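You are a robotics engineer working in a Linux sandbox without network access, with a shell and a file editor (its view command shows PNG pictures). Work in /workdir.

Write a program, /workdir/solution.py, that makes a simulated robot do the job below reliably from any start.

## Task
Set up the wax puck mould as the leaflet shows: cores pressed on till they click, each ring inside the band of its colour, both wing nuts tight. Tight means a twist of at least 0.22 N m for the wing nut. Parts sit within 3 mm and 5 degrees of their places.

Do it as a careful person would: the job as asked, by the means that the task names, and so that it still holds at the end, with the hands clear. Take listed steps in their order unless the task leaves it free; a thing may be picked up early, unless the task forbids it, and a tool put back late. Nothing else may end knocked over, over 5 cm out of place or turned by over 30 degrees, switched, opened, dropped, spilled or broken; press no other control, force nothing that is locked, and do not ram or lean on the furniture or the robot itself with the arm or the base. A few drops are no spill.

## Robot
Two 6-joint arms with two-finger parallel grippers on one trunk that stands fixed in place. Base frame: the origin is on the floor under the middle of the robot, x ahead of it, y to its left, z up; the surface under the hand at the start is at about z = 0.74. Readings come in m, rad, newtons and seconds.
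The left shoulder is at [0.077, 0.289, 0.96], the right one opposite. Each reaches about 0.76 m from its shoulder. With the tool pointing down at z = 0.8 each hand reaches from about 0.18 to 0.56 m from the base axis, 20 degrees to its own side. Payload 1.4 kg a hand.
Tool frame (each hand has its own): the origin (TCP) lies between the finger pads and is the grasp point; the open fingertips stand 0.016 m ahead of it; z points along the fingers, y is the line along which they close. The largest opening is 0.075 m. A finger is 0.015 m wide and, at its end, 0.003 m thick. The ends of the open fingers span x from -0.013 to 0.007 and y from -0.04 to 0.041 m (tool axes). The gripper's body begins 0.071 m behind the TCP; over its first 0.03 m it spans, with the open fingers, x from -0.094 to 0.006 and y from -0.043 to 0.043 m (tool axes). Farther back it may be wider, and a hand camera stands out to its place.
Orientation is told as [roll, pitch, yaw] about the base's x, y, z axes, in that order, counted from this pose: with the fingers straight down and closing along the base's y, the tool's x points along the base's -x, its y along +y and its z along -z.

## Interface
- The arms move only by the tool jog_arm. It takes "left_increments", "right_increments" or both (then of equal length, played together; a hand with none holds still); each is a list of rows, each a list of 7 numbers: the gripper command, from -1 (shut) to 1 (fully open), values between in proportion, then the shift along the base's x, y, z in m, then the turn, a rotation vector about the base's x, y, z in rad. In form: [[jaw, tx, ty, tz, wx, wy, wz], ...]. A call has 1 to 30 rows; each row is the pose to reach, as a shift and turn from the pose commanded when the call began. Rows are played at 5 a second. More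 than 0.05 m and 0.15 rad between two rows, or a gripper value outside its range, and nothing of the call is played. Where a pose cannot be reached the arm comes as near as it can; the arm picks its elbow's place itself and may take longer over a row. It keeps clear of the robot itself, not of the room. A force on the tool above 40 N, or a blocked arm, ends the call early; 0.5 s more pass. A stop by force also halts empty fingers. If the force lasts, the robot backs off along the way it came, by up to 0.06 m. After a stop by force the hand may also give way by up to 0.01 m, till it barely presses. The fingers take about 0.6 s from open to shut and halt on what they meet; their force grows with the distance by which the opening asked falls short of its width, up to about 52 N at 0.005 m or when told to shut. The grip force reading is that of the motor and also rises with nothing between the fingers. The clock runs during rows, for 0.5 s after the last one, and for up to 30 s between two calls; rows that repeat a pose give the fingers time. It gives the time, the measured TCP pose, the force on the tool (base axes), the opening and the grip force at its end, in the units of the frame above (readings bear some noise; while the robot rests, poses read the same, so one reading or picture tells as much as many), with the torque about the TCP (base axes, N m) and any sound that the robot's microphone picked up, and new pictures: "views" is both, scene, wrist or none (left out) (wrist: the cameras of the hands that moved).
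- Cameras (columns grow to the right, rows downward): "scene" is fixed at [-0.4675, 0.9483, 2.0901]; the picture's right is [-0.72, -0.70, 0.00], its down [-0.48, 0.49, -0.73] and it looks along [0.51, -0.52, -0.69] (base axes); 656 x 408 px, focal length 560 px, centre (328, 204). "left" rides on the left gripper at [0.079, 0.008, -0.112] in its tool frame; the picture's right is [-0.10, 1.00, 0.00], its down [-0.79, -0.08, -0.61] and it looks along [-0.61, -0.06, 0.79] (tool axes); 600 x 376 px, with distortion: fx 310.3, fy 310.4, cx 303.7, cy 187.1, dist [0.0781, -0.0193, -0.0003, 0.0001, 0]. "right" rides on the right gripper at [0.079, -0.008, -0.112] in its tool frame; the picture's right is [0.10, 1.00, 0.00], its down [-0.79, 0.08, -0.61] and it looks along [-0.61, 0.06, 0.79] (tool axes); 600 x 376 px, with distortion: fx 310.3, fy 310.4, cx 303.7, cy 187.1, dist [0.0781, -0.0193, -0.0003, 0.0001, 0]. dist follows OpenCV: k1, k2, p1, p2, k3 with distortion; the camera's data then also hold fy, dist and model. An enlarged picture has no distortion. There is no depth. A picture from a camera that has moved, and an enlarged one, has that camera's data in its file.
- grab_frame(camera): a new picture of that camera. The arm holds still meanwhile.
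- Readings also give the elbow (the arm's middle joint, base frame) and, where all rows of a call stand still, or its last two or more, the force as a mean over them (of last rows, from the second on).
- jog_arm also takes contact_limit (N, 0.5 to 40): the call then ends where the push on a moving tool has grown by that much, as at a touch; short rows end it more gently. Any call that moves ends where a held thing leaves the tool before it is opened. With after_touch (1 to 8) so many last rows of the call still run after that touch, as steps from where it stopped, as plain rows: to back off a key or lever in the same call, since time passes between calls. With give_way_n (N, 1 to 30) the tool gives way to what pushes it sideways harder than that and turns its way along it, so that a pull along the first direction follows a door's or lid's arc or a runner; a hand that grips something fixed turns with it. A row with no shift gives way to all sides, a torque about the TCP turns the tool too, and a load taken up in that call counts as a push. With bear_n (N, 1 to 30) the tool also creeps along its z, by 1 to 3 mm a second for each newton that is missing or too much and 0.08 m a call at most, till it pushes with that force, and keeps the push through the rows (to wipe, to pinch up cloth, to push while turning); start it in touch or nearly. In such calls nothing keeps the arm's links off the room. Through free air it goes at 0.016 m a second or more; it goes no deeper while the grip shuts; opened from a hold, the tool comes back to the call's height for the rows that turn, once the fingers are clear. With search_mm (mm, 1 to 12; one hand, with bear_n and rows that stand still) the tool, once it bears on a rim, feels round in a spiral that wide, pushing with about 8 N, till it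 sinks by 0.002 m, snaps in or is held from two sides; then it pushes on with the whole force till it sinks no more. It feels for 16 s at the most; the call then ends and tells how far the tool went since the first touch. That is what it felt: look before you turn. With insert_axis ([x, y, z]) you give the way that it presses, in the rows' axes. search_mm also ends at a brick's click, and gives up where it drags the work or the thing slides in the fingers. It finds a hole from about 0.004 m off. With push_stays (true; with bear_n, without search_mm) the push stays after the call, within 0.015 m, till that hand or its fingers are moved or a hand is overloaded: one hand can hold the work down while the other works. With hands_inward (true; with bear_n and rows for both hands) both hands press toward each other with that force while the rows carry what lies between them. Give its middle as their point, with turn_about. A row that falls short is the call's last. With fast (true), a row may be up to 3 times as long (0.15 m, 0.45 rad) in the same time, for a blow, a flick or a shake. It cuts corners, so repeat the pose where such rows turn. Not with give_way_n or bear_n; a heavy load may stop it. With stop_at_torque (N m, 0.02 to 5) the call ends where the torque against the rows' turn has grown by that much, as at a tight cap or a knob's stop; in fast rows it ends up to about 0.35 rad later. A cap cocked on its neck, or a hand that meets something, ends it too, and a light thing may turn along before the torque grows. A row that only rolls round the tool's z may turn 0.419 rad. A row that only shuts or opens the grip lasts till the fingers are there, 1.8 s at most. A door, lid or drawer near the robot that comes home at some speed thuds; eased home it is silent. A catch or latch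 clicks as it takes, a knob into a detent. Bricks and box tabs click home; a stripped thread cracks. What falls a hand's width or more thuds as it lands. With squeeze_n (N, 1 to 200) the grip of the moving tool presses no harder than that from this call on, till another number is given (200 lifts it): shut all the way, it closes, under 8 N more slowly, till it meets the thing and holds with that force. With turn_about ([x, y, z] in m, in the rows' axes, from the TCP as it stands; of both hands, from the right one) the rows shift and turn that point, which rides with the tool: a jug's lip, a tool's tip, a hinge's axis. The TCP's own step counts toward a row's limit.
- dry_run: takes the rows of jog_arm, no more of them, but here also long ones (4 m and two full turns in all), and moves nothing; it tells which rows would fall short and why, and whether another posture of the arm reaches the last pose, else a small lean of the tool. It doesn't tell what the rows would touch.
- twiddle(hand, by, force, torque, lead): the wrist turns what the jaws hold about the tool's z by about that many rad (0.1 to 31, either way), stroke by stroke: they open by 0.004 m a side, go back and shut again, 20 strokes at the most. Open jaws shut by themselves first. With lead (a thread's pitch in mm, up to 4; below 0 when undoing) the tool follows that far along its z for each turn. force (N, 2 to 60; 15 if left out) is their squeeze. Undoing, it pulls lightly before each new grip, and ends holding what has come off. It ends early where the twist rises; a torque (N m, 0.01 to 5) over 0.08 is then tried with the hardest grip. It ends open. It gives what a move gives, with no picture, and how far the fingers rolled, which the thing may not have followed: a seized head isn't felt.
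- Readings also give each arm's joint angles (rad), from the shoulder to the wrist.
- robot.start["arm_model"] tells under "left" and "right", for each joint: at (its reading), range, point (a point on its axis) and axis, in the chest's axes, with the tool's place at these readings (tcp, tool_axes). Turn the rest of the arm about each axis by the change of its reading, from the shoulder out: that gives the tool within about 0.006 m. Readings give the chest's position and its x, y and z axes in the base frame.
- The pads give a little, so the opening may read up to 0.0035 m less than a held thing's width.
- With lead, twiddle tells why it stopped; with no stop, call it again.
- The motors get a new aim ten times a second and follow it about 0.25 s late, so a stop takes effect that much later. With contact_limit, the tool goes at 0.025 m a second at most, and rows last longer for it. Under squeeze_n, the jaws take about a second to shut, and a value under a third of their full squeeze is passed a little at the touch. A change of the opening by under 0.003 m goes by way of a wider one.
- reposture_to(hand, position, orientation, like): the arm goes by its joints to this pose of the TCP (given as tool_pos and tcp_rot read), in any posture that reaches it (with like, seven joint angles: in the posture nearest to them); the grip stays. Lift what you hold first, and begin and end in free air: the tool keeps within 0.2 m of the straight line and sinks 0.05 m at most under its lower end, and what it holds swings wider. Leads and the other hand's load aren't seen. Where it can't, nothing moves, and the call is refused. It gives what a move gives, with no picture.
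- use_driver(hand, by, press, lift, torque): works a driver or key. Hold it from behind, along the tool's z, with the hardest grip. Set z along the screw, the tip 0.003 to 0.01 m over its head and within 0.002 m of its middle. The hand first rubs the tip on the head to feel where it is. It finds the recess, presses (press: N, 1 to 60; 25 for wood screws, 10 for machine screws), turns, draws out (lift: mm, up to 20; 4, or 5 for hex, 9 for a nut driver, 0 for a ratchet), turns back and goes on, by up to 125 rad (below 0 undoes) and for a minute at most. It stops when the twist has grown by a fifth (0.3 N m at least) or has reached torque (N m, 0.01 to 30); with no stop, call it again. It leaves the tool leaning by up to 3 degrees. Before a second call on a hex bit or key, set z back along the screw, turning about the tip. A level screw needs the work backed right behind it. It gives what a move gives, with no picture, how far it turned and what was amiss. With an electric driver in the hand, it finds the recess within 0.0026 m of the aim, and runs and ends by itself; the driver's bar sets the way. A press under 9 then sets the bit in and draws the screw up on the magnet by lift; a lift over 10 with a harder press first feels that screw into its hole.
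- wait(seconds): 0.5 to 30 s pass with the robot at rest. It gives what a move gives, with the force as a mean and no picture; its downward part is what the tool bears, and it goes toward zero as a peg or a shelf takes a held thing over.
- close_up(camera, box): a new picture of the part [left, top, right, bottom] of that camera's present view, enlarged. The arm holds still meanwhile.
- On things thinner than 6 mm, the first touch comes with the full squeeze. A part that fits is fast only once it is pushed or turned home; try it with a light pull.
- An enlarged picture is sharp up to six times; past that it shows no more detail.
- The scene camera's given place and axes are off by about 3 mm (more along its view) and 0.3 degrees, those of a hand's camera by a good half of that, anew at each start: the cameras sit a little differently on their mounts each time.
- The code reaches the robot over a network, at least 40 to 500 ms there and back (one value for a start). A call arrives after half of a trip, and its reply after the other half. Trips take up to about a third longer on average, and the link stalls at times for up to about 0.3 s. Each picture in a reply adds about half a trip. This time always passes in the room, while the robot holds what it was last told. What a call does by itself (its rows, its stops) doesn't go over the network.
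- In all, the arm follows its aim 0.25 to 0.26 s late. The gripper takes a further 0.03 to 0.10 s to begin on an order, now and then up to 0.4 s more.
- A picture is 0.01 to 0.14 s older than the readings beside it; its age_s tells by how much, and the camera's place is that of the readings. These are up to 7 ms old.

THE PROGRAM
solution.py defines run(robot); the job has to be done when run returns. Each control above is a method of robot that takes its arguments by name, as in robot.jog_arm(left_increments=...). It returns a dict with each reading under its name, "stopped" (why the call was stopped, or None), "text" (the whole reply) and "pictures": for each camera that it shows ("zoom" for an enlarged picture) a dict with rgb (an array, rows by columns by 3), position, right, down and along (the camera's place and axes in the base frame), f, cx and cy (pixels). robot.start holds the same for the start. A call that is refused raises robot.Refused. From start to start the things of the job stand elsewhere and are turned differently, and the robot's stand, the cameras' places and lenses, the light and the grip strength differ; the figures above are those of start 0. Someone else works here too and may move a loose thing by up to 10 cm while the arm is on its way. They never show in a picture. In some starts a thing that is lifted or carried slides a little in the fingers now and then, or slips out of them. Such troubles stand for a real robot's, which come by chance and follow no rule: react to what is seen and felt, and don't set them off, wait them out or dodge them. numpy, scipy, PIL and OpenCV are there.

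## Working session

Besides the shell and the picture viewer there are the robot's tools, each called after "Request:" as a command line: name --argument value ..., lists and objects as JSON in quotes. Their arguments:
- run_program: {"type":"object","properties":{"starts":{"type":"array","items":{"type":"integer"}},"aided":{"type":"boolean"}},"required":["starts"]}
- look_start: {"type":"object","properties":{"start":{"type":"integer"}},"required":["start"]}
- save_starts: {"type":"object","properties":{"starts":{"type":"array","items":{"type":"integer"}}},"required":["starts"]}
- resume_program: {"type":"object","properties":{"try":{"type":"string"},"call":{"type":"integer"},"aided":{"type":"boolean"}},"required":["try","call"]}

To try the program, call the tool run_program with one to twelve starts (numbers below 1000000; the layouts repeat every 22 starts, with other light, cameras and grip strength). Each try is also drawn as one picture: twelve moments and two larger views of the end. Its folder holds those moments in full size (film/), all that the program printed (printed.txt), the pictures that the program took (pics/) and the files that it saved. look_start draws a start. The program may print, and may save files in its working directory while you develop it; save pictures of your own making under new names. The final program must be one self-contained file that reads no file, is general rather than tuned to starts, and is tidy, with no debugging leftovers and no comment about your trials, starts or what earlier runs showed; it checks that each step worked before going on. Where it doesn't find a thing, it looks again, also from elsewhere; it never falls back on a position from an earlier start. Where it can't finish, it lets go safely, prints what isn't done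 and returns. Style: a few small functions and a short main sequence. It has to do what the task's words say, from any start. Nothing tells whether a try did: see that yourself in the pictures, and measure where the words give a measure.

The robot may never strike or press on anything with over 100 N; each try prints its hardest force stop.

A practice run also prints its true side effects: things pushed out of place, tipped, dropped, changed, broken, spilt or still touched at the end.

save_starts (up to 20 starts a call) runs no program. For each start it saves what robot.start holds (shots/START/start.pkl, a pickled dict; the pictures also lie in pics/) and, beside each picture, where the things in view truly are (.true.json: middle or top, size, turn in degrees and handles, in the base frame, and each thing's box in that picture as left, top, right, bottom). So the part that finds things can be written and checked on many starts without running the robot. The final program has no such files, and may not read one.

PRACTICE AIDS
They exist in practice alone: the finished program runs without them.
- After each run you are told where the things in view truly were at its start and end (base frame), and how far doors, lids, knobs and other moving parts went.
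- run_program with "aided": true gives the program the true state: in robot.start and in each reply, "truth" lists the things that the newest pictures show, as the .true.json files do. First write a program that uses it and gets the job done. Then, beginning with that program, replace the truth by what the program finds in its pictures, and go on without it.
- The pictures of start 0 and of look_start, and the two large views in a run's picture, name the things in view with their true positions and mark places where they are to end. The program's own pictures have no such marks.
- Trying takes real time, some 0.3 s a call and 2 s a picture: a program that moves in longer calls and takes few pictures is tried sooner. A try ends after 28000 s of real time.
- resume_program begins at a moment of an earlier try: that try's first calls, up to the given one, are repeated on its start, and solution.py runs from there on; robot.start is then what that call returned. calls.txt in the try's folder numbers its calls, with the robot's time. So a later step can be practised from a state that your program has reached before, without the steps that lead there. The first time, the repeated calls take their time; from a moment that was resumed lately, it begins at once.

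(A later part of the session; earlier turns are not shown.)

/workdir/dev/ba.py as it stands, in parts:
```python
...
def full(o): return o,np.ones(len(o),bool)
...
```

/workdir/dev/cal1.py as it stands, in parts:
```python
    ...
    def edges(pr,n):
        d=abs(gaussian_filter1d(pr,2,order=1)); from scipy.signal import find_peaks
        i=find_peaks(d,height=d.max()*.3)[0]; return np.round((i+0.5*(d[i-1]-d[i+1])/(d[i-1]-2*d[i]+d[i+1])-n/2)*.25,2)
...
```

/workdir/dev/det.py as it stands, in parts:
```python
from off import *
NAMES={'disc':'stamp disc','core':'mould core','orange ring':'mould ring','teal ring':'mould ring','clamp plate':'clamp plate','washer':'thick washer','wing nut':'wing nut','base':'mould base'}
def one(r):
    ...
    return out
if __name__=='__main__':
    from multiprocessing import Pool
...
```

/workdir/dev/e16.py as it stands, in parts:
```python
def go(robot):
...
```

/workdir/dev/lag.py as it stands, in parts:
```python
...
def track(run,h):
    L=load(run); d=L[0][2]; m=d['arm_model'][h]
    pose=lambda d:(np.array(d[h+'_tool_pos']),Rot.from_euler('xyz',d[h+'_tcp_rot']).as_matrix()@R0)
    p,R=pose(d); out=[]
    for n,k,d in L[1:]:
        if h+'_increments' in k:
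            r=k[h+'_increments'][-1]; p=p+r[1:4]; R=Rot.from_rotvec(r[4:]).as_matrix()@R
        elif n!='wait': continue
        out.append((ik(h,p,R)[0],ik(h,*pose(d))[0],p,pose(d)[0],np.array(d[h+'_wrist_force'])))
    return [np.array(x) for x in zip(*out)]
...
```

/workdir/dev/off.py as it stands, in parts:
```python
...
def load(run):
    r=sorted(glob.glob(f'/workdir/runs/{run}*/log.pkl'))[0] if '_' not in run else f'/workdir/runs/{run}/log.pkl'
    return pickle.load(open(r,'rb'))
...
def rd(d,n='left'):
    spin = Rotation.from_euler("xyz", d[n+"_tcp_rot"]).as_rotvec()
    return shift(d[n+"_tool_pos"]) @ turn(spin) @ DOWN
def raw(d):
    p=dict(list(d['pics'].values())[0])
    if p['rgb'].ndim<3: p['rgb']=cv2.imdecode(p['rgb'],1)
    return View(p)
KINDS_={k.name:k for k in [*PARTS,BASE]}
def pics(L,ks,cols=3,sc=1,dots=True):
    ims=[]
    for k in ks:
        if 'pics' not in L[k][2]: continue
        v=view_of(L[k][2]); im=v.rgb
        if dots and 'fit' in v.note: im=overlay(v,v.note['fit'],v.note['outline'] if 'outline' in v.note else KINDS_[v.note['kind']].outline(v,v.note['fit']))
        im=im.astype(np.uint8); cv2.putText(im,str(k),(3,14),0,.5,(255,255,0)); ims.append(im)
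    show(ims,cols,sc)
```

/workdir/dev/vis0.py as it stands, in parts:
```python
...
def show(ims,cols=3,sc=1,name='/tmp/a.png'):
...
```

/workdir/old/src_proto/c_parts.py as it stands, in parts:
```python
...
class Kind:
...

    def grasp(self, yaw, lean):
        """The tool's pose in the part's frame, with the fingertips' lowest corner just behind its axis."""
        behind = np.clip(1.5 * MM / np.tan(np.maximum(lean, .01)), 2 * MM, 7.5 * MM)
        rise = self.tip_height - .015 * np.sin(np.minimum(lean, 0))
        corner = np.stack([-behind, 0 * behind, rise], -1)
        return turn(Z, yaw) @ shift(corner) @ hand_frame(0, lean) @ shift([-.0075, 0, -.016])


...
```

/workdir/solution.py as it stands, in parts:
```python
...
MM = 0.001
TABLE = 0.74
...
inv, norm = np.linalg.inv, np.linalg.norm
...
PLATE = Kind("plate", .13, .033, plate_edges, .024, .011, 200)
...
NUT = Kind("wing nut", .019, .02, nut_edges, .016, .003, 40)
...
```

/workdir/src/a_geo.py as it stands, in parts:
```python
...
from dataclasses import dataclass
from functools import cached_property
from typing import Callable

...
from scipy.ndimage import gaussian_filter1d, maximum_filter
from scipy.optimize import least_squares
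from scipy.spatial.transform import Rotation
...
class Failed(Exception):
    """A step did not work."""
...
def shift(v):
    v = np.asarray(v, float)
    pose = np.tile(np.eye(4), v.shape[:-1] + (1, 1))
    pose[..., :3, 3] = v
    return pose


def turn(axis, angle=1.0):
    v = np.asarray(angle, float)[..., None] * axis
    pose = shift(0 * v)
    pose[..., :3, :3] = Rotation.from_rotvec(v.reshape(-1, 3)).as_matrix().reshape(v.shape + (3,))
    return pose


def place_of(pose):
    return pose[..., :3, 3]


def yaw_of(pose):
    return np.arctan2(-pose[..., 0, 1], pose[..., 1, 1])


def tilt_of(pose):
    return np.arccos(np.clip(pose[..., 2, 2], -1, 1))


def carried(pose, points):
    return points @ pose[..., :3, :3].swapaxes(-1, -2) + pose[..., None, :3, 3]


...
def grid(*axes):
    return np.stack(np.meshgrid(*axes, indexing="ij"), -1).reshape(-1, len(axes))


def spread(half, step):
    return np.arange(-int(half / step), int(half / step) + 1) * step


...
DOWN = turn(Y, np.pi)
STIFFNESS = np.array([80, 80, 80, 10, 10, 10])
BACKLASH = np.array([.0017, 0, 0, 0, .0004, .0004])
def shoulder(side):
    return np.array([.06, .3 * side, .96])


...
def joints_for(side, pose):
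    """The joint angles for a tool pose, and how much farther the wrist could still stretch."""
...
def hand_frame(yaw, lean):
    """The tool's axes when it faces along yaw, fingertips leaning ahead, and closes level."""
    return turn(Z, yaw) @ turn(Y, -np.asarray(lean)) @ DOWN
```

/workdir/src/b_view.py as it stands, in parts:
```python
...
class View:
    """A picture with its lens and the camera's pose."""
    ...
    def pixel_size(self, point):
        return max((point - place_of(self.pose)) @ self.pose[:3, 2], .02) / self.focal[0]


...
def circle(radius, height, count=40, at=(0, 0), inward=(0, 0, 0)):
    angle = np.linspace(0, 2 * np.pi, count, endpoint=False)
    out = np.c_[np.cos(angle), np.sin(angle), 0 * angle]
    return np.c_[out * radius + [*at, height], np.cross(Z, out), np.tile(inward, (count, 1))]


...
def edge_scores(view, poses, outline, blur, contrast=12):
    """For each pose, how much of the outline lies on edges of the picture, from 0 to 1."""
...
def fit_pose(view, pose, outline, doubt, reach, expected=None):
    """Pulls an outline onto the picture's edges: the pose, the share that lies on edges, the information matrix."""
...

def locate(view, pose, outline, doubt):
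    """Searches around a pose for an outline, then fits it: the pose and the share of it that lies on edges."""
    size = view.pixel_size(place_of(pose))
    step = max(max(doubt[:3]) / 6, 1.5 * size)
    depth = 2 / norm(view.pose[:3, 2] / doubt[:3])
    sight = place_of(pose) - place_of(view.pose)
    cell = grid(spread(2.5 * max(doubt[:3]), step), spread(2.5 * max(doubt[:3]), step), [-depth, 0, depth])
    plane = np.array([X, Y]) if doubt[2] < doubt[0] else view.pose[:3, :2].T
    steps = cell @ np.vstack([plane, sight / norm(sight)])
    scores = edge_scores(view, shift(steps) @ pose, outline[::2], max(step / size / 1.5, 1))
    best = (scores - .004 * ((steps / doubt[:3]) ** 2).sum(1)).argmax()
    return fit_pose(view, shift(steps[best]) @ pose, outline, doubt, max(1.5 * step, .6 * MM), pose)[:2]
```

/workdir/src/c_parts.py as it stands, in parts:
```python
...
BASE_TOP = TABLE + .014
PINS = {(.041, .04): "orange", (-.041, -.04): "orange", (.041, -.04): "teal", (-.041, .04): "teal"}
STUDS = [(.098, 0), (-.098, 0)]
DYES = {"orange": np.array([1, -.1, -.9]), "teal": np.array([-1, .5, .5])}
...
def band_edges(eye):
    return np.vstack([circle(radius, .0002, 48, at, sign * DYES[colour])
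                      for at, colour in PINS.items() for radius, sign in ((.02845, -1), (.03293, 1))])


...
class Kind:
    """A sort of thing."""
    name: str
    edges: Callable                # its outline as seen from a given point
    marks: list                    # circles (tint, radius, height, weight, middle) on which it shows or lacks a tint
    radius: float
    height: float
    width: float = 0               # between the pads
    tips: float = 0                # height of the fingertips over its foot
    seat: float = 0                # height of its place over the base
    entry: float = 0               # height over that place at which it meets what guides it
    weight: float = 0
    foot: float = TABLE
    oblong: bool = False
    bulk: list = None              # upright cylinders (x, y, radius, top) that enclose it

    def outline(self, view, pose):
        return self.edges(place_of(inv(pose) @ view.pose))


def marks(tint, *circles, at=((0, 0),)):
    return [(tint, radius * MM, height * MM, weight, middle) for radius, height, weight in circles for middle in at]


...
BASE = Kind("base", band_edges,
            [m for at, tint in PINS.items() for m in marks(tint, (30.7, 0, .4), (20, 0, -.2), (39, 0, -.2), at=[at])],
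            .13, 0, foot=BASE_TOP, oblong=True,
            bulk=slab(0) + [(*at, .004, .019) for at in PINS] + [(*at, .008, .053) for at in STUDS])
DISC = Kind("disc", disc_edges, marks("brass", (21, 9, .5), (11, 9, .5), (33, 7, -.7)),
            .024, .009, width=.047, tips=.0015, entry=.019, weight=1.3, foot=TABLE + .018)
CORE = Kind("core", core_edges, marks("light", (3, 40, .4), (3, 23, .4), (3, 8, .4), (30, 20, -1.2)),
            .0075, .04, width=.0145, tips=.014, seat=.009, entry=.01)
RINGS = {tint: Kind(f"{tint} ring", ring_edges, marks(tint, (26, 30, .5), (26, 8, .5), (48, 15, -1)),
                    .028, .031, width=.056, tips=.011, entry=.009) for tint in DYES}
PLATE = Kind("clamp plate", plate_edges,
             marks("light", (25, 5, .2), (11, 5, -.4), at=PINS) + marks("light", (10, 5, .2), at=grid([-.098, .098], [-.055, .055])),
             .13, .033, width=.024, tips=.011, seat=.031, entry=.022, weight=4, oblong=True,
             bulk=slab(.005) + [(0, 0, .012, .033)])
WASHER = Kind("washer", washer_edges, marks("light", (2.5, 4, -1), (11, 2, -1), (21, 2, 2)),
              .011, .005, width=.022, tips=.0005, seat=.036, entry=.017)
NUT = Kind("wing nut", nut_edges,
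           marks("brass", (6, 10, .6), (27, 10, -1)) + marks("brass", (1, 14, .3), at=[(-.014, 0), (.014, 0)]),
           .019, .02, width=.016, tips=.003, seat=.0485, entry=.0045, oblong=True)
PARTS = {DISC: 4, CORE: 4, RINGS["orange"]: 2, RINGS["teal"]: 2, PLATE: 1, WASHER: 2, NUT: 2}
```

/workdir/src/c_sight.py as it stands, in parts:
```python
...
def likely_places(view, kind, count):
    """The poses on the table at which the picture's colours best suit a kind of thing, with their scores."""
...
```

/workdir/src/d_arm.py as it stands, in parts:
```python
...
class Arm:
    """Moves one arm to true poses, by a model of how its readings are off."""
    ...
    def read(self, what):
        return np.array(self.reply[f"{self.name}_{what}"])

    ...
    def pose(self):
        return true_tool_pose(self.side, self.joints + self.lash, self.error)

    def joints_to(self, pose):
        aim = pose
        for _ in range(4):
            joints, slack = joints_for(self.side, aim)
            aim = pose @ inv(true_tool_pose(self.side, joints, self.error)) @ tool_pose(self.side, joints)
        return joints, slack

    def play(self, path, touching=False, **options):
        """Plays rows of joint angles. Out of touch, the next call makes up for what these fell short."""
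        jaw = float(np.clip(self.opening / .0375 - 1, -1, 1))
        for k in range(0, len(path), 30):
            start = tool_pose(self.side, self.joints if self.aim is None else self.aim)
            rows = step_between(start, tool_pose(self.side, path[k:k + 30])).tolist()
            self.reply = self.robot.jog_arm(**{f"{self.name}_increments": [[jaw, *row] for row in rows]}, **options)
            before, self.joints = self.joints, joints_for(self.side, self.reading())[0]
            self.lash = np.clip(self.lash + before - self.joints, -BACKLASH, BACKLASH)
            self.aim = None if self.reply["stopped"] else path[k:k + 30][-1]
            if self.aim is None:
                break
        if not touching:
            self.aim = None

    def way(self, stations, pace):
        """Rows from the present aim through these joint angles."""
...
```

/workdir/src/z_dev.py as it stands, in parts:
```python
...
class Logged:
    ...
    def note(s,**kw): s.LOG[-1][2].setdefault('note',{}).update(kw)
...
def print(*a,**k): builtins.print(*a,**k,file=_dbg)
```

View /tmp/a.png

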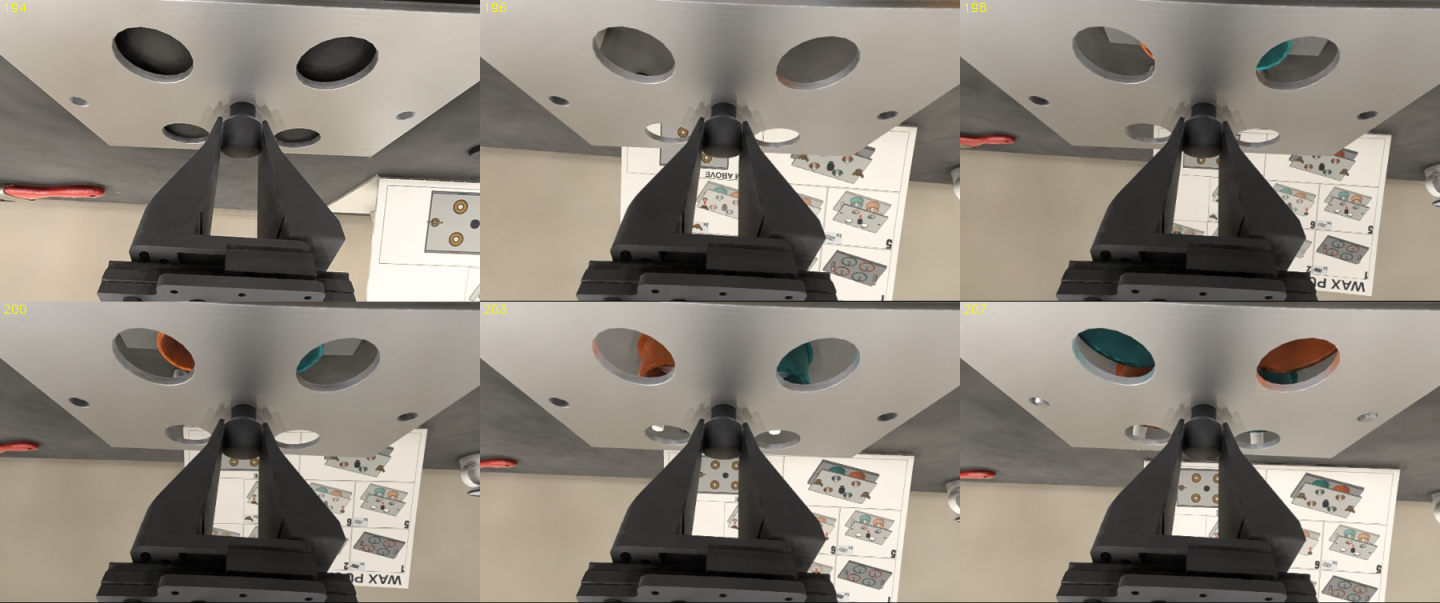

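```bash
cd /workdir; python3 - <<'E'
import re
s=open('src/b_view.py').read()
i=s.index('def locate(')
s=s[:i]+'''def outline_of(edges, view, pose):
    return edges(place_of(inv(pose) @ view.pose))


def locate(view, pose, edges, doubt):
    """Searches around a pose for a thing's edges, then fits them; returns what fit_pose does."""
    doubt, size = np.array(doubt), view.pixel_size(place_of(pose))
    step = max(doubt[0] / 5, 1.5 * size, .4 * MM)
    sight = place_of(pose) - place_of(view.pose)
    cells = grid(spread(2.5 * doubt[0], step), spread(2.5 * doubt[0], step), spread(2 * doubt[2], 1.9 * doubt[2]))
    steps = cells @ np.vstack([view.pose[:3, :2].T if doubt[0] <= doubt[2] else [X, Y], sight / norm(sight)])
    found = []
    for yaw in spread(min(2 * doubt[5], np.pi / 2), .08):
        poses = shift(steps) @ pose @ turn(Z, yaw)
        scores = edge_scores(view, poses, outline_of(edges, view, pose @ turn(Z, yaw))[::2], max(step / size / 1.5, 1))
        scores -= .004 * ((steps / doubt[:3]) ** 2).sum(1)
        found.append((scores.max(), poses[scores.argmax()]))
    best = max(found, key=lambda pair: pair[0])[1]
    return fit_pose(view, best, outline_of(edges, view, best), doubt, 2 * step, pose)
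'''
open('src/b_view.py','w').write(s)
s=open('src/c_parts.py').read()
s=s.replace('''    def outline(self, view, pose):
        return self.edges(place_of(inv(pose) @ view.pose))
''','''    def grasp(self, yaw, lean):
        """The tool's pose on the thing, with the lowest corner of the fingertips just behind its middle."""
        behind = np.clip(1.5 / np.tan(np.add(lean, 1e-6)), 2, 7.5)[..., None] * MM
        return turn(Z, yaw) @ shift(self.tips * Z - behind * X) @ hand_frame(0, lean) @ shift([-.0075, 0, -.016])
''')
s=s.replace("    weight: float = 0\n","    weight: float = 0\n    squeeze: float = 40\n")
s=s.replace('''marks("light", (2.5, 4, -1), (11, 2, -1), (21, 2, 2)),''','''marks("light", (2.5, 4, -.7), (11, 2, -.7), (21, 2, 1.4)) + marks("brass", (6, 10, -2)),''')
s=s.replace('''marks("brass", (6, 10, .6), (27, 10, -1)) + marks("brass", (1, 14, .3), at=[(-.014, 0), (.014, 0)]),''','''marks("brass", (6, 10, .6), (27, 10, -1)) + marks("brass", (1, 14, .3), at=[(-.014, 0), (.014, 0)])
           + marks("brass", (1, 10, -.3), at=[(0, -.017), (0, .017)]),''')
s=s.replace("weight=4, oblong","weight=4, squeeze=200, oblong").replace("tips=.011, entry=.009)","tips=.011, entry=.009, squeeze=30)").replace("seat=.036, entry=.017)","seat=.036, entry=.017, squeeze=30)")
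open('src/c_parts.py','w').write(s)
s=open('dev/off.py').read()
s=s.replace("v.note['outline'] if 'outline' in v.note else KINDS_[v.note['kind']].outline(v,v.note['fit'])","v.note['outline']")
open('dev/off.py','w').write(s)
E
cd dev; cat > det3.py <<'E'
from off import *
def test(v,t,tag):
    out=[]
    for sc,P in likely_places(v,BASE,2):
        Q,s,_=locate(v,P,band_edges,[.012,.012,.012,.06,.06,.06])
        Q,s2,_=fit_pose(v,Q,band_edges(0),[.02]*3+[.06]*3,.005)
        out.append('%.2f %.2f %.2f d=%d'%(sc,s,s2,norm(Q[:2,3]-t['centre'][:2])*1000))
    B=shift([*t['centre'][:2],BASE_TOP])@turn(Z,np.radians(t['yaw']))
    return out[:1]
for k in range(22):
    S=pickle.load(open(f'/workdir/shots/{k}/start.pkl','rb'))
    import json
    t=[t for f in glob.glob(f'/workdir/shots/{k}/**/*scene*.true.json',recursive=True) for t in (lambda j:j['things'] if isinstance(j,dict) else j)(json.load(open(f))) if t['name']=='mould base']
    if not t: t=[t for t in S.get('truth',[]) if t['name']=='mould base']
    if not t: print(k,'no truth'); continue
    print(k,[test(View(S['pictures'][n]),t[0],k) for n in('left','right')])
for r in sorted(glob.glob('/workdir/runs/02[45]_*')):
    L=pickle.load(open(r+'/log.pkl','rb')); t=[t for t in L[0][2]['truth'] if t['name']=='mould base'][0]
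    print(r[-7:],sum([test(raw(d),t,0) for _,_,d in L if d.get('note',{}).get('survey')=='whole'],[]))
E
time OMP_NUM_THREADS=1 python3 det3.py
```

```text
0 [['0.72 0.76 0.77 d=19'], ['1.11 0.73 0.73 d=12']]
1 [['0.96 0.71 0.71 d=26'], ['0.29 0.12 0.12 d=119']]
2 [['0.80 0.59 0.59 d=5'], ['0.66 0.51 0.51 d=23']]
3 [['0.38 0.72 0.72 d=21'], ['1.13 0.85 0.85 d=6']]
4 [['0.55 0.39 0.39 d=11'], ['1.53 0.96 0.96 d=12']]
5 [['0.43 0.55 0.54 d=25'], ['0.75 0.49 0.48 d=44']]
6 [[], ['0.69 0.50 0.50 d=6']]
7 [['0.80 0.97 0.97 d=20'], ['1.03 1.00 1.00 d=11']]
8 [['0.61 0.77 0.78 d=19'], ['0.64 0.35 0.35 d=1']]
9 [[], ['1.19 0.71 0.72 d=8']]
10 [['0.89 0.85 0.85 d=28'], ['1.22 0.88 0.88 d=7']]
11 [['0.38 0.42 0.41 d=20'], ['0.91 0.51 0.50 d=5']]
12 [[], ['0.65 0.52 0.52 d=11']]
13 [['0.42 0.75 0.74 d=15'], ['1.15 0.73 0.72 d=6']]
14 [['0.78 0.64 0.63 d=14'], []]
15 [['0.38 0.35 0.35 d=21'], ['1.26 0.67 0.67 d=7']]
16 [['0.95 0.71 0.71 d=8'], ['1.08 0.73 0.73 d=12']]
17 [['0.90 0.82 0.82 d=13'], ['0.51 0.87 0.85 d=40']]
18 [['0.71 0.62 0.60 d=13'], ['0.30 0.26 0.27 d=32']]
19 [[], ['0.89 0.67 0.68 d=13']]
20 [['0.71 0.97 0.97 d=19'], ['1.23 0.87 0.86 d=10']]
21 [[], ['0.88 0.76 0.76 d=9']]
_start1 ['0.98 0.90 0.90 d=12', '1.02 0.88 0.88 d=12', '0.30 0.38 0.38 d=21', '0.36 0.27 0.25 d=32', '0.30 0.17 0.17 d=66', '0.66 0.40 0.40 d=11', '0.82 0.56 0.56 d=11', '0.48 0.26 0.26 d=20']
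start11 ['0.93 0.65 0.65 d=4', '0.66 0.63 0.65 d=7', '0.40 0.30 0.32 d=8', '1.44 0.83 0.83 d=1', '1.06 0.66 0.66 d=2', '0.31 0.14 0.14 d=7']
start14 ['0.58 0.45 0.44 d=104', '1.15 1.00 1.00 d=23', '0.97 0.80 0.79 d=23', '0.30 0.17 0.17 d=91', '0.92 0.52 0.52 d=26', '1.34 0.71 0.70 d=29', '0.86 0.39 0.39 d=33']
start16 ['0.29 0.15 0.15 d=101', '0.84 0.71 0.71 d=7', '1.18 0.93 0.92 d=9', '0.59 0.45 0.47 d=13', '0.41 0.02 0.02 d=352', '1.30 0.88 0.88 d=18', '1.32 0.79 0.79 d=20', '0.53 0.29 0.29 d=23']
start17 ['0.25 0.23 0.24 d=337', '0.86 0.68 0.68 d=14', '1.07 0.95 0.95 d=14', '0.88 0.55 0.55 d=13', '0.30 0.28 0.27 d=57']
start20 ['0.32 0.32 0.36 d=428', '0.32 0.09 0.13 d=330', '0.29 0.31 0.32 d=86', '0.51 0.69 0.75 d=16', '0.81 0.69 0.69 d=30', '0.95 0.94 0.92 d=27', '0.56 0.49 0.47 d=28']
_start3 ['0.27 0.12 0.13 d=491', '0.33 0.21 0.21 d=65', '0.32 0.21 0.21 d=74', '0.28 0.21 0.21 d=92', '1.07 0.81 0.81 d=10', '1.00 0.84 0.83 d=8', '0.46 0.26 0.25 d=5']
_start4 ['0.29 0.04 0.05 d=423', '0.48 0.38 0.38 d=12', '0.51 0.30 0.30 d=80', '1.53 0.99 0.99 d=8', '1.34 0.87 0.87 d=13', '1.13 0.58 0.58 d=16']
_start7 ['0.26 0.08 0.11 d=383', '0.26 0.15 0.16 d=246', '0.37 0.73 0.75 d=21', '0.40 0.03 0.03 d=454', '0.97 1.00 1.00 d=14', '0.68 0.67 0.67 d=11']
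_start9 ['0.30 0.17 0.18 d=363', '0.29 0.24 0.25 d=459', '0.26 0.17 0.17 d=410', '0.91 0.65 0.65 d=4', '1.23 0.85 0.85 d=6', '0.86 0.52 0.51 d=9']
real	1m37.526s
user	1m33.505s
sys	0m5.110s
```

```bash
cd /workdir; cat >> src/c_parts.py <<'E'


@dataclass(eq=False)
class Thing:
    kind: Kind
    pose: np.ndarray
    score: float = 0

    def bulk(self):
        shape = np.array(self.kind.bulk or [(0, 0, self.kind.radius, self.kind.height)])
        return np.c_[carried(self.pose, shape[:, [0, 1, 3]]), shape[:, 2]]
E
python3 - <<'E'
s=open('/workdir/src/d_arm.py').read()
s=s.replace('''    def play(self, path''','''    def leeway(self, pose):
        """How far (m, or tenths of a rad) a pose lies inside the arm's reach and its joints' ranges."""
        joints, slack = self.joints_to(pose)
        return np.minimum(slack, np.minimum(joints - JOINT_RANGES[0], JOINT_RANGES[1] - joints).min(-1) / 10)

    def bearing(self, point):
        return np.arctan2(*(point - shoulder(self.side))[1::-1])

    def play(self, path''')
open('/workdir/src/d_arm.py','w').write(s)
import pickle
S=pickle.load(open('/workdir/shots/0/start.pkl','rb'))
for n in('left','right'): print([j['range'] for j in (S['arm_model'][n]['joints'] if 'joints' in S['arm_model'][n] else [])], S['arm_model'][n].keys())
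print(S.keys())
import glob,json
f=glob.glob('/workdir/shots/0/**/*.true.json',recursive=True); print(f); j=json.load(open(f[0])); print(str(j)[:600])
E
```

```text
[] dict_keys(['at', 'range', 'point', 'axis', 'slides', 'tcp', 'tool_axes'])
[] dict_keys(['at', 'range', 'point', 'axis', 'slides', 'tcp', 'tool_axes'])
dict_keys(['stopped', 'text', 'clock', 'left_tool_pos', 'left_tcp_rot', 'left_wrist_force', 'left_torque', 'left_finger_gap', 'left_grip_force', 'left_joint angles', 'left_elbow', 'right_tool_pos', 'right_tcp_rot', 'right_wrist_force', 'right_torque', 'right_finger_gap', 'right_grip_force', 'right_joint angles', 'right_elbow', 'chest position', 'chest axes', 'pictures', 'arm_model'])
['/workdir/shots/0/pics/000_scene.true.json', '/workdir/shots/0/pics/000_right.true.json', '/workdir/shots/0/pics/000_left.true.json']
{'time_s': 0.0, 'things': [{'name': 'mould base', 'centre': [0.476, -0.057, 0.773], 'size': [0.23, 0.152, 0.067], 'yaw': -91.0, 'tilt': 0, 'foot_top_z': [0.74, 0.807], 'box': [296, 201, 343, 240]}, {'name': 'stamp disc', 'centre': [0.458, 0.327, 0.762], 'size': [0.047, 0.047, 0.009], 'yaw': -92.0, 'tilt': 0, 'foot_top_z': [0.758, 0.767], 'box': [245, 266, 261, 280]}, {'name': 'mould ring', 'centre': [0.605, 0.344, 0.755], 'size': [0.056, 0.056, 0.031], 'yaw': 31.0, 'tilt': 0, 'foot_top_z': [0.74, 0.771], 'box': [210, 242, 229, 261]}, {'name': 'stamp disc', 'centre': [0.455, 0.261, 0.762], 'siz
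```

```bash
cd /workdir; python3 - <<'E'
import pickle
S=pickle.load(open('/workdir/shots/0/start.pkl','rb')); m=S['arm_model']['left']; print(m['at'],m['range'])
import sys; sys.path.insert(0,'dev')
from off import *
print(joints_for(1,rd(S)))
E
cat > src/e_plan.py <<'E'


# ---------------------------------------------------------------- choosing a grasp

TRAVEL_HEIGHT = TABLE + .1
LEANS = np.linspace(0, .75, 11)
SPINS = np.linspace(0, 2 * np.pi, 64, endpoint=False)
FIRST_TWIST = SPINS[8]
TRUNK = grid([.108], spread(.4, .04), [.845], [.05])


@dataclass
class Plan:
    """How to move a thing: the tool's pose on it, and the thing's poses where it is taken and left."""
    cost: float
    arm: Arm
    thing: Thing
    grasp: np.ndarray
    start: np.ndarray
    end: np.ndarray
    opening: float


def up(height):
    return shift(np.multiply.outer(height, Z))


def hand_points(opening):
    """Points on the fingers, the gripper's body and the camera (tool frame)."""
    sections = (16, -7.5, 2.5), (2, -18, 4), (-12, -31, 6), (-26, -42, 11), (-38, -51, 16), (-50, -94, 21), (-71, -94, 21)
    fingers = [grid(np.linspace(back, 7.5, 5), np.outer([1, -1], opening / 2 / MM + np.array([0, thick])).ravel(), [z])
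               for z, back, thick in sections]
    return np.vstack([*fingers, grid([66, 88, 110], [-30, -10, 10, 30], [-98, -142])]) * MM


def clearance(points, cylinders):
    """The least distance of each set of points from upright cylinders (x, y, top, radius)."""
    return np.min([np.maximum(norm(points[..., :2] - [x, y], axis=-1) - radius, points[..., 2] - top).min(-1)
                   for x, y, top, radius in cylinders], 0)


def effort(arm, tools, opening, cylinders):
    """How awkward each tool pose is; infinite out of reach."""
    leeway = np.minimum(arm.leeway(tools), arm.leeway(up(TRAVEL_HEIGHT + .025 - tools[..., 2, 3]) @ tools))
    cost = np.full(leeway.shape, np.inf)
    within = leeway > .003
    if within.any():
        points = carried(tools[within], hand_points(opening))
        cost[within] = (np.exp(-leeway[within] / .012) + abs(arm.joints_to(tools[within])[0][:, 4:]) @ [.4, .15]
                        + 8 * np.exp(-np.maximum(clearance(points, cylinders), -.02) / .004)
                        + 5 * np.maximum(points[..., 0].max(-1) - .62, 0))
    return cost


def efforts(arm, kind, poses, grasps, opening, cylinders):
    """The effort for each grasp (rows) and pose (columns); what the thing stands on or round is not in the way."""
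    centre = place_of(poses[0])
    apart = norm(cylinders[:, :2] - centre[:2], axis=1)
    near = cylinders[(apart > .005) & (apart < .25) & (cylinders[:, 2] > centre[2] + .004)]
    tools = (poses @ grasps[:, None]).reshape(-1, 4, 4)
    return effort(arm, tools, opening, np.vstack([near, TRUNK])).reshape(len(grasps), -1)


def holds(kind):
    """Ways to hold a kind of thing: the hand's yaws on it, their drawbacks, and the opening."""
    opening = kind.width + .014
    if kind is PLATE:
        return [(SPINS[:32], np.zeros(32), opening)]
    askew = np.array([-1, -.7, -.35, .35, .7, 1])
    return [([0], [0], opening)] + [(askew, .5 + abs(askew), .05)] * (kind is NUT)


def plans(arm, thing, goal, cylinders, seated):
    """Ways for an arm to take a thing to its seat, or to a spot on the table."""
    kind = thing.kind
    starts = shift(place_of(thing.pose)) @ turn(Z, yaw_of(thing.pose) + SPINS[::32 if kind.oblong else 1])
    ends = goal @ turn(Z, SPINS[::32 if kind is PLATE and seated else 1])
    for yaws, drawbacks, opening in holds(kind):
        yaw, lean = grid(yaws, LEANS).T
        taking = efforts(arm, kind, starts, kind.grasp(yaw, lean), opening, cylinders)
        if np.isinf(taking.min()):
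            continue
        # A nut that is gripped askew turns square in the jaws.
        leaving = efforts(arm, kind, ends, kind.grasp(yaw * (kind is PLATE), lean), kind.width + .012, cylinders)
        if kind is NUT and seated:
            leaving = np.maximum(leaving, np.roll(leaving, 8, 1))
        total = taking.min(1) + leaving.min(1) + lean + np.repeat(drawbacks, len(LEANS))
        k = total.argmin()
        yield Plan(total[k], arm, thing, kind.grasp(yaw[k], lean[k]), starts[taking[k].argmin()],
                   ends[leaving[k].argmin()], opening)


def cheapest(options):
    return min(options, key=lambda plan: plan.cost, default=Plan(np.inf, *[None] * 6))
E
```

```text
[0.58992, 0.35709, 0.0, 1.4673, 1.32697, 1.5701, 0.5873] [[-2.58309, 3.01942], [-1.53589, 2.05949], [0.0, 0.0], [0.03491, 3.05433], [-1.53589, 1.53589], [0.03491, 3.10669], [-2.05949, 2.05949]]
(array([-0.59,  0.36, -0.1 , -0.24, -0.  ,  0.59]), np.float64(0.09410669184121878))
```

```bash
cd /workdir; python3 - <<'E'
s=open('src/a_geo.py').read()
s=s.replace("STIFFNESS =","JOINT_RANGES = np.array([[-2.5, -1.5, -2, -3, -1.5, -2.05], [2.5, 2.05, 1.45, -.035, 1.5, 2.05]])\nSTIFFNESS =")
s=s.replace("from functools import cached_property\n","").replace("import least_squares","import least_squares, linear_sum_assignment")
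open('src/a_geo.py','w').write(s)
s=open('src/c_parts.py').read()
s=s.replace('''PARTS = {DISC: 4, CORE: 4, RINGS["orange"]: 2, RINGS["teal"]: 2, PLATE: 1, WASHER: 2, NUT: 2}''','''
# The leaflet's steps: each kind of part, and where on the base it goes.
SEATS = {DISC: list(PINS), CORE: list(PINS), **{RINGS[tint]: [at for at in PINS if PINS[at] == tint] for tint in DYES},
         PLATE: [(0, 0)], WASHER: STUDS, NUT: STUDS}''')
open('src/c_parts.py','w').write(s)
s=open('src/e_plan.py').read()
s=s.replace("SPINS[::32 if kind is PLATE and seated else 1]","SPINS[::32 if kind is PLATE else 1]")
s=s.replace('''    opening: float

''','''    opening: float
    at: tuple                      # its seat on the base; None if it is only put down

''')
s=s.replace("def plans(arm, thing, goal, cylinders, seated):","def plans(arm, thing, cylinders, goal, at=None):").replace("kind is NUT and seated","kind is NUT and at").replace("ends[leaving[k].argmin()], opening)","ends[leaving[k].argmin()], opening, at)").replace("[None] * 6","[None] * 7")
s=s.replace('''@dataclass
class Plan:''','''class Bench:
    """The arms, and what is known of the things on the table."""

    def __init__(self, robot):
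        self.arms = [Arm(robot, "left"), Arm(robot, "right")]
        self.base, self.loose, self.fitted, self.board = None, [], [], []

    def seat(self, kind, at):
        return self.base @ shift([*at, kind.seat])

    def free_seats(self, kind):
        return [at for at in SEATS[kind] if (kind, at) not in self.fitted]

    def mould(self):
        return [Thing(BASE, self.base)] + [Thing(kind, self.seat(kind, at)) for kind, at in self.fitted]

    def cylinders(self, but):
        return np.vstack([thing.bulk() for thing in self.mould() + self.loose if thing is not but] + self.board)


@dataclass
class Plan:''')
s+='''

def free_spots(bench, thing):
    """Poses on the open table for a thing, the handiest for both arms first."""
    spots = grid(np.arange(.26, .52, .03), spread(.46, .03), [TABLE])
    poses = (shift(spots)[:, None] @ turn(Z, SPINS[:32:8 if thing.kind is PLATE else 32])).reshape(-1, 4, 4)
    shape = Thing(thing.kind, np.eye(4)).bulk()
    room = clearance(carried(poses, shape[:, :3] * [1, 1, 0]), bench.cylinders(thing)) - shape[0, 3]
    return sorted(poses[room > .025], key=lambda pose: norm(place_of(pose)[:2] - [.33, 0]))


def next_move(bench, kind):
    """Plans the hardest move that is left for this kind of part, by way of the table if it can't be made in one go."""
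    def direct(thing, at, cylinders):
        return cheapest(plan for arm in bench.arms for plan in plans(arm, thing, cylinders, bench.seat(kind, at), at))

    table = [[direct(thing, at, bench.cylinders(thing)) for at in bench.free_seats(kind)]
             for thing in bench.loose if thing.kind is kind]
    if not table:
        raise Failed(f"no loose {kind.name} in sight")
    costs = np.array([[min(plan.cost, 99) for plan in row] for row in table])
    row, column = max(zip(*linear_sum_assignment(costs)), key=lambda pair: costs[pair])
    options = [table[row][column]]
    if options[0].cost > 6:
        thing, at = [thing for thing in bench.loose if thing.kind is kind][row], bench.free_seats(kind)[column]
        cylinders = bench.cylinders(thing)
        for spot in free_spots(bench, thing)[:24:2]:
            options.append(cheapest(plan for arm in bench.arms for plan in plans(arm, thing, cylinders, spot)))
            options[-1].cost += 2 + direct(Thing(kind, spot), at, cylinders).cost
    if np.isinf(cheapest(options).cost):
        raise Failed(f"a {kind.name} or its place is out of reach")
    return cheapest(options)
'''
open('src/e_plan.py','w').write(s)
s=open('dev/off.py').read().replace("[*PARTS,BASE]","[*SEATS,BASE]"); open('dev/off.py','w').write(s)
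E
cat > dev/pl.py <<'E'
from off import *
import json,types
def layout(k):
    S=pickle.load(open(f'/workdir/shots/{k}/start.pkl','rb')); T=[]
    for f in sorted(glob.glob(f'/workdir/shots/{k}/pics/*.true.json'))[::-1]:
        for t in json.load(open(f))['things']:
            if not any(u['centre']==t['centre'] for u in T):
                im=S['pictures'][f.split('_')[-1].split('.')[0]]['rgb']; b=t['box']; t['rb']=np.subtract(*im[max(b[1],0):b[3],max(b[0],0):b[2]].reshape(-1,3).mean(0)[[0,2]]/np.median(im,(0,1))[[0,2]]); T.append(t)
    b=Bench(types.SimpleNamespace(start=S))
    N={'stamp disc':DISC,'mould core':CORE,'clamp plate':PLATE,'thick washer':WASHER,'wing nut':NUT,'mould base':BASE}
    rings=sorted([t for t in T if t['name']=='mould ring'],key=lambda t:-t['rb'])
    for t in T:
        kind=N.get(t['name']) or (RINGS['orange' if rings.index(t)<2 else 'teal'] if t in rings else None)
        if kind is None: continue
        P=shift([*t['centre'][:2],kind.foot])@turn(Z,np.radians(t['yaw']))
        if kind is BASE: b.base=P
        else: b.loose.append(Thing(kind,P))
        if kind is DISC: b.board.append([*place_of(P),.045])
    return b
def one(k):
    b=layout(k); out=[]; t0=time.time()
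    if k==11: b.base=shift([-.038,0,0])@b.base
    for kind in SEATS:
        for it in range(9):
            if not b.free_seats(kind) or not any(t.kind is kind for t in b.loose): break
            try: p=next_move(b,kind)
            except Failed as e: out.append(str(e)); break
            out.append('%s%s%s %.1f/%d'%(kind.name[:2],p.arm.name[0].upper(),'' if p.at else '*STAGE',p.cost,round(np.degrees(np.pi-tilt_of(p.grasp)))))
            if p.at: b.loose.remove(p.thing); b.fitted.append((kind,p.at))
            else: p.thing.pose=p.end
    return '%d (%ds): '%(k,time.time()-t0)+' '.join(out)
if __name__=='__main__':
    from multiprocessing import Pool
    for r in Pool(2).imap(one,[int(a) for a in sys.argv[1:]] or range(22)): print(r)
E
cd dev; time OMP_NUM_THREADS=1 python3 pl.py
```

```text
multiprocessing.pool.RemoteTraceback: 
"""
Traceback (most recent call last):
  File "/workdir/dev/pl.py", line 21, in one
    b=layout(k); out=[]; t0=time.time()
  File "/workdir/dev/pl.py", line 8, in layout
    im=S['pictures'][f.split('_')[-1].split('.')[0]]['rgb']; b=t['box']; t['rb']=np.subtract(*im[max(b[1],0):b[3],max(b[0],0):b[2]].reshape(-1,3).mean(0)[[0,2]]/np.median(im,(0,1))[[0,2]]); T.append(t)
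                                                               ~^^^^^^^
KeyError: 'box'
"""

The above exception was the direct cause of the following exception:

Traceback (most recent call last):
  File "/workdir/dev/pl.py", line 34, in <module>
    for r in Pool(2).imap(one,[int(a) for a in sys.argv[1:]] or range(22)): print(r)
             ~~~~~~~~~~~~^^^^^^^^^^^^^^^^^^^^^^^^^^^^^^^^^^^^^^^^^^^^^^^^^
KeyError: 'box'

real	0m0.541s
user	0m0.525s
sys	0m0.054s
```

```bash
cd /workdir/dev; sed -i "s/b=t\['box'\]/b=t.get('box',[0,0,9,9])/" pl.py; time OMP_NUM_THREADS=1 python3 pl.py
```

```text
0 (11s): diL 0.9/26 diL 0.9/26 diR 0.8/30 diL 0.4/13 coR 2.1/43 coR 1.4/39 coR 0.2/9 coR 0.1/0 orL 1.9/43 orL 0.9/30 teR 0.7/30 teL 0.7/26 clR 1.3/34 waR 0.4/0 wiR 0.4/9
1 (15s): diL 1.5/39 diL 1.1/30 diL 0.5/26 diL 0.5/13 coL 1.0/39 coR 0.9/39 coL 0.9/34 coL 0.3/13 orL 0.9/26 orL 0.9/34 teL 1.8/39 teL 0.9/13 clR*STAGE 3.4/26 clL 0.8/26 waL 1.3/43 waL 0.5/13
2 (14s): diL 0.9/21 diL 0.7/17 diL 0.5/4 diL 0.3/4 coL 1.8/43 coR 1.6/43 coL 0.6/26 coL 0.1/4 a orange ring or its place is out of reach teL 0.5/17 teL 0.4/9 clR 1.0/39 waL 0.4/21 waL 0.2/9
3 (13s): diL 0.9/26 diR 0.7/26 diL 0.5/0 diR 0.5/17 coR 0.7/26 coR 0.3/13 coR 0.1/4 coR 0.1/0 orL 3.8/43 orL 0.6/30 teL 1.2/39 teL 0.6/17 clR 1.6/43 waR 0.6/21 waR 0.1/0
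4 (13s): diR 0.7/17 diR 0.6/26 diR 0.5/9 diR 0.3/4 coR 1.7/39 coR 0.1/0 coR 0.1/0 orR 2.2/43 orR 0.3/9 teL 1.9/43 teR 0.8/30 clR 1.2/34 waR 0.3/0 waR 0.2/4 wiR 0.9/4
5 (12s): diL 1.4/43 diL 1.3/34 diL 0.9/30 diL 0.5/17 coL 0.9/39 coR 0.8/34 coR 0.6/30 coR 0.4/17 orL 1.4/39 orR 1.0/34 a teal ring or its place is out of reach clR 1.6/43 waL 0.5/21 waR 0.5/21
6 (14s): diL 1.3/43 diR 1.3/39 diR 0.9/30 diL 0.8/34 coR 1.1/39 coR 0.8/26 coR 0.6/21 coR 0.3/13 orL*STAGE 3.7/30 orR 0.8/26 orL 0.8/34 teR 1.6/34 teL 1.6/39 clR 1.0/30 waL 0.7/39 waR 0.4/17
7 (14s): diR 0.7/30 diL 0.7/17 diL 0.6/13 diL 0.3/4 coR 1.1/39 coR 0.8/21 coR 0.6/26 coR 0.0/0 orL 1.1/34 orL 0.4/17 teL 0.9/34 teR 0.6/13 clR 0.6/0 waR 0.9/26 waR 0.0/0
8 (14s): diL 1.2/30 diL 0.7/26 diL 0.6/17 diL 0.4/0 coR 1.0/30 coR 0.9/34 coL 0.6/26 coR 0.4/21 a orange ring or its place is out of reach teL 0.7/26 teL 0.4/17 clR 1.8/43 waL 0.8/0 waR 0.4/21
9 (13s): diL 1.1/34 diR 0.8/30 diR 0.5/17 diR 0.2/9 coR 1.8/43 coR 0.8/26 coR 0.1/4 coR 0.1/0 orR 1.6/34 orL 1.0/34 teL 1.5/39 teR 1.1/43 clR 1.5/43 waR 1.4/30 waR 0.1/0
10 (14s): diR 0.8/34 diL 0.6/17 diR 0.5/17 diR 0.2/4 coR 1.1/26 coR 0.6/30 coR 0.1/0 coR 0.1/0 orL 1.2/39 orL 0.7/30 teR 2.9/43 teL 0.7/17 clR 1.0/26 waR 3.4/26 waR 0.0/0
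11 (21s): diL*STAGE 4.5/0 diR 2.4/43 diR 2.1/43 diL 1.6/43 diL 1.0/34 coR 2.4/43 coR 1.8/43 coR 1.0/26 coR 0.7/34 orR 2.1/43 orL 0.9/39 teL 4.7/43 teR 2.6/43 clR 1.5/43 waR 14.5/43 waR 1.0/34
12 (17s): diL 1.5/43 diL 1.1/30 diR 1.0/39 diR 0.9/30 coR 0.7/21 coR 0.7/30 coR 0.6/13 coR 0.2/4 orL 0.9/34 orR 0.7/21 teL 1.6/39 teR 0.9/34 clR 1.5/39 waR 29.2/34 waR 0.3/13
13 (17s): diL 0.9/26 diL 0.9/26 diR 0.8/34 diL 0.4/13 coR 0.6/30 coR 0.4/21 coR 0.3/13 coR 0.2/4 orL 1.0/39 orL 0.5/17 teL 1.3/34 teL 1.0/30 clR 0.6/21 waR 35.2/39 waR 0.3/0
14 (14s): diL 1.1/30 diL 0.6/21 diL 0.6/0 diL 0.3/0 coR 0.8/30 coL 0.6/9 coL 0.6/26 coR 0.4/17 orL 4.6/43 orL 1.2/43 teL 0.8/30 teL 0.5/17 clR 1.1/30 waR 0.3/17 waL 0.3/13
15 (14s): diL 1.5/43 diL 1.1/30 diL 0.6/30 diL 0.5/17 coL 0.9/43 coL 0.6/30 coR 0.5/17 coL 0.4/17 orR 1.2/34 orR 0.6/26 teL 1.4/34 teL 1.1/30 clR 0.8/30 waR 0.6/26 waL 0.4/21
16 (17s): diR 0.9/34 diL 0.9/26 diL 0.5/21 diL 0.4/13 a core or its place is out of reach a orange ring or its place is out of reach teL 0.7/26 teR 0.4/0 clR 0.7/21 waR 0.7/30 waR 0.6/4
17 (15s): diL 0.4/0 diL 0.4/0 diL 0.2/0 diL 0.1/0 a core or its place is out of reach orL 1.0/43 orL 0.4/13 teL 1.6/43 teL 0.9/26 clL 1.5/43 waL 1.6/39 wiR 1.0/30
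18 (13s): diL 0.8/21 diL 0.6/17 diL 0.5/4 diL 0.3/0 coR 1.0/34 coL 0.8/30 coR 0.5/21 coL 0.4/17 orL 1.4/39 orL 0.8/30 teL 1.0/30 teL 0.4/13 clR 1.1/39 waL 0.5/0 waR 0.4/21
19 (24s): diR 1.6/43 diR 1.1/30 diL 1.0/43 diR 0.8/39 coR 18.0/43 coR 0.7/26 coR 0.3/0 coR 0.2/4 a orange ring or its place is out of reach teL*STAGE 3.3/30 a teal ring or its place is out of reach clR 1.8/43 waR 0.5/26 waR 0.4/13
20 (13s): diL 0.9/30 diL 0.8/26 diR 0.5/26 diL 0.4/13 coR 0.4/9 coR 0.3/9 coR 0.1/0 coR 0.0/0 orL 0.8/30 orR 0.2/0 teL 1.6/39 teL 0.6/21 clR 1.4/34 waL 0.9/34 waR 0.4/17
21 (12s): diL 1.0/34 diL 0.7/21 diL 0.5/21 diL 0.3/0 coR 1.0/39 coR 0.9/30 coR 0.2/9 coR 0.1/0 orL 1.4/39 orL 0.5/17 teL 1.3/34 teL 0.5/21 clR 1.2/30 waR 1.9/43 waR 0.2/0
real	2m53.146s
user	5m31.814s
sys	0m2.575s
```

```bash
cd /workdir/dev; cat > t.py <<'E'
from pl import *
ims=[]
for k in (10,11,12,13,19,16,17,2):
    b=layout(k); im=np.full((330,700,3),255,np.uint8); cv2.putText(im,str(k),(3,14),0,.5,(0,0,0))
    f=lambda p:(int(350-p[1]*500),int(400-p[0]*500))
    for t in b.mould()+b.loose:
        for c in t.bulk(): cv2.circle(im,f(c),int(c[3]*500),{'wa':(0,0,0),'wi':(200,150,0),'or':(255,100,0),'te':(0,160,160),'co':(0,0,255),'di':(200,200,0)}.get(t.kind.name[:2],(170,170,170)),1)
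    cv2.polylines(im,[np.array([f(p) for p in carried(b.base,np.array([[.115,.076,0],[-.115,.076,0],[-.115,-.076,0],[.115,-.076,0]]))])],True,(255,0,0))
    for s in(1,-1): cv2.circle(im,f(shoulder(s)),330,(200,255,200))
    ims.append(im)
    print(k,[(t.kind.name,(place_of(inv(b.base)@t.pose)[:2]*1000).round()) for t in b.loose if t.kind in(WASHER,NUT)])
show(ims,2)
E
python3 t.py
```

```text
10 [('washer', array([-152.,  -75.])), ('washer', array([ 67., 190.]))]
11 [('washer', array([-159.,  265.])), ('washer', array([ 56., 126.]))]
12 [('washer', array([ 51., 114.])), ('washer', array([ 272., -141.]))]
13 [('washer', array([ 23., 124.])), ('washer', array([ 208., -209.]))]
19 [('washer', array([-160., -175.])), ('washer', array([266., -82.]))]
16 [('washer', array([  58., -126.])), ('washer', array([ 138., -104.]))]
17 [('washer', array([199.,   3.])), ('wing nut', array([-191., -390.]))]
2 [('washer', array([ 102., -148.])), ('washer', array([ 215., -152.]))]
```

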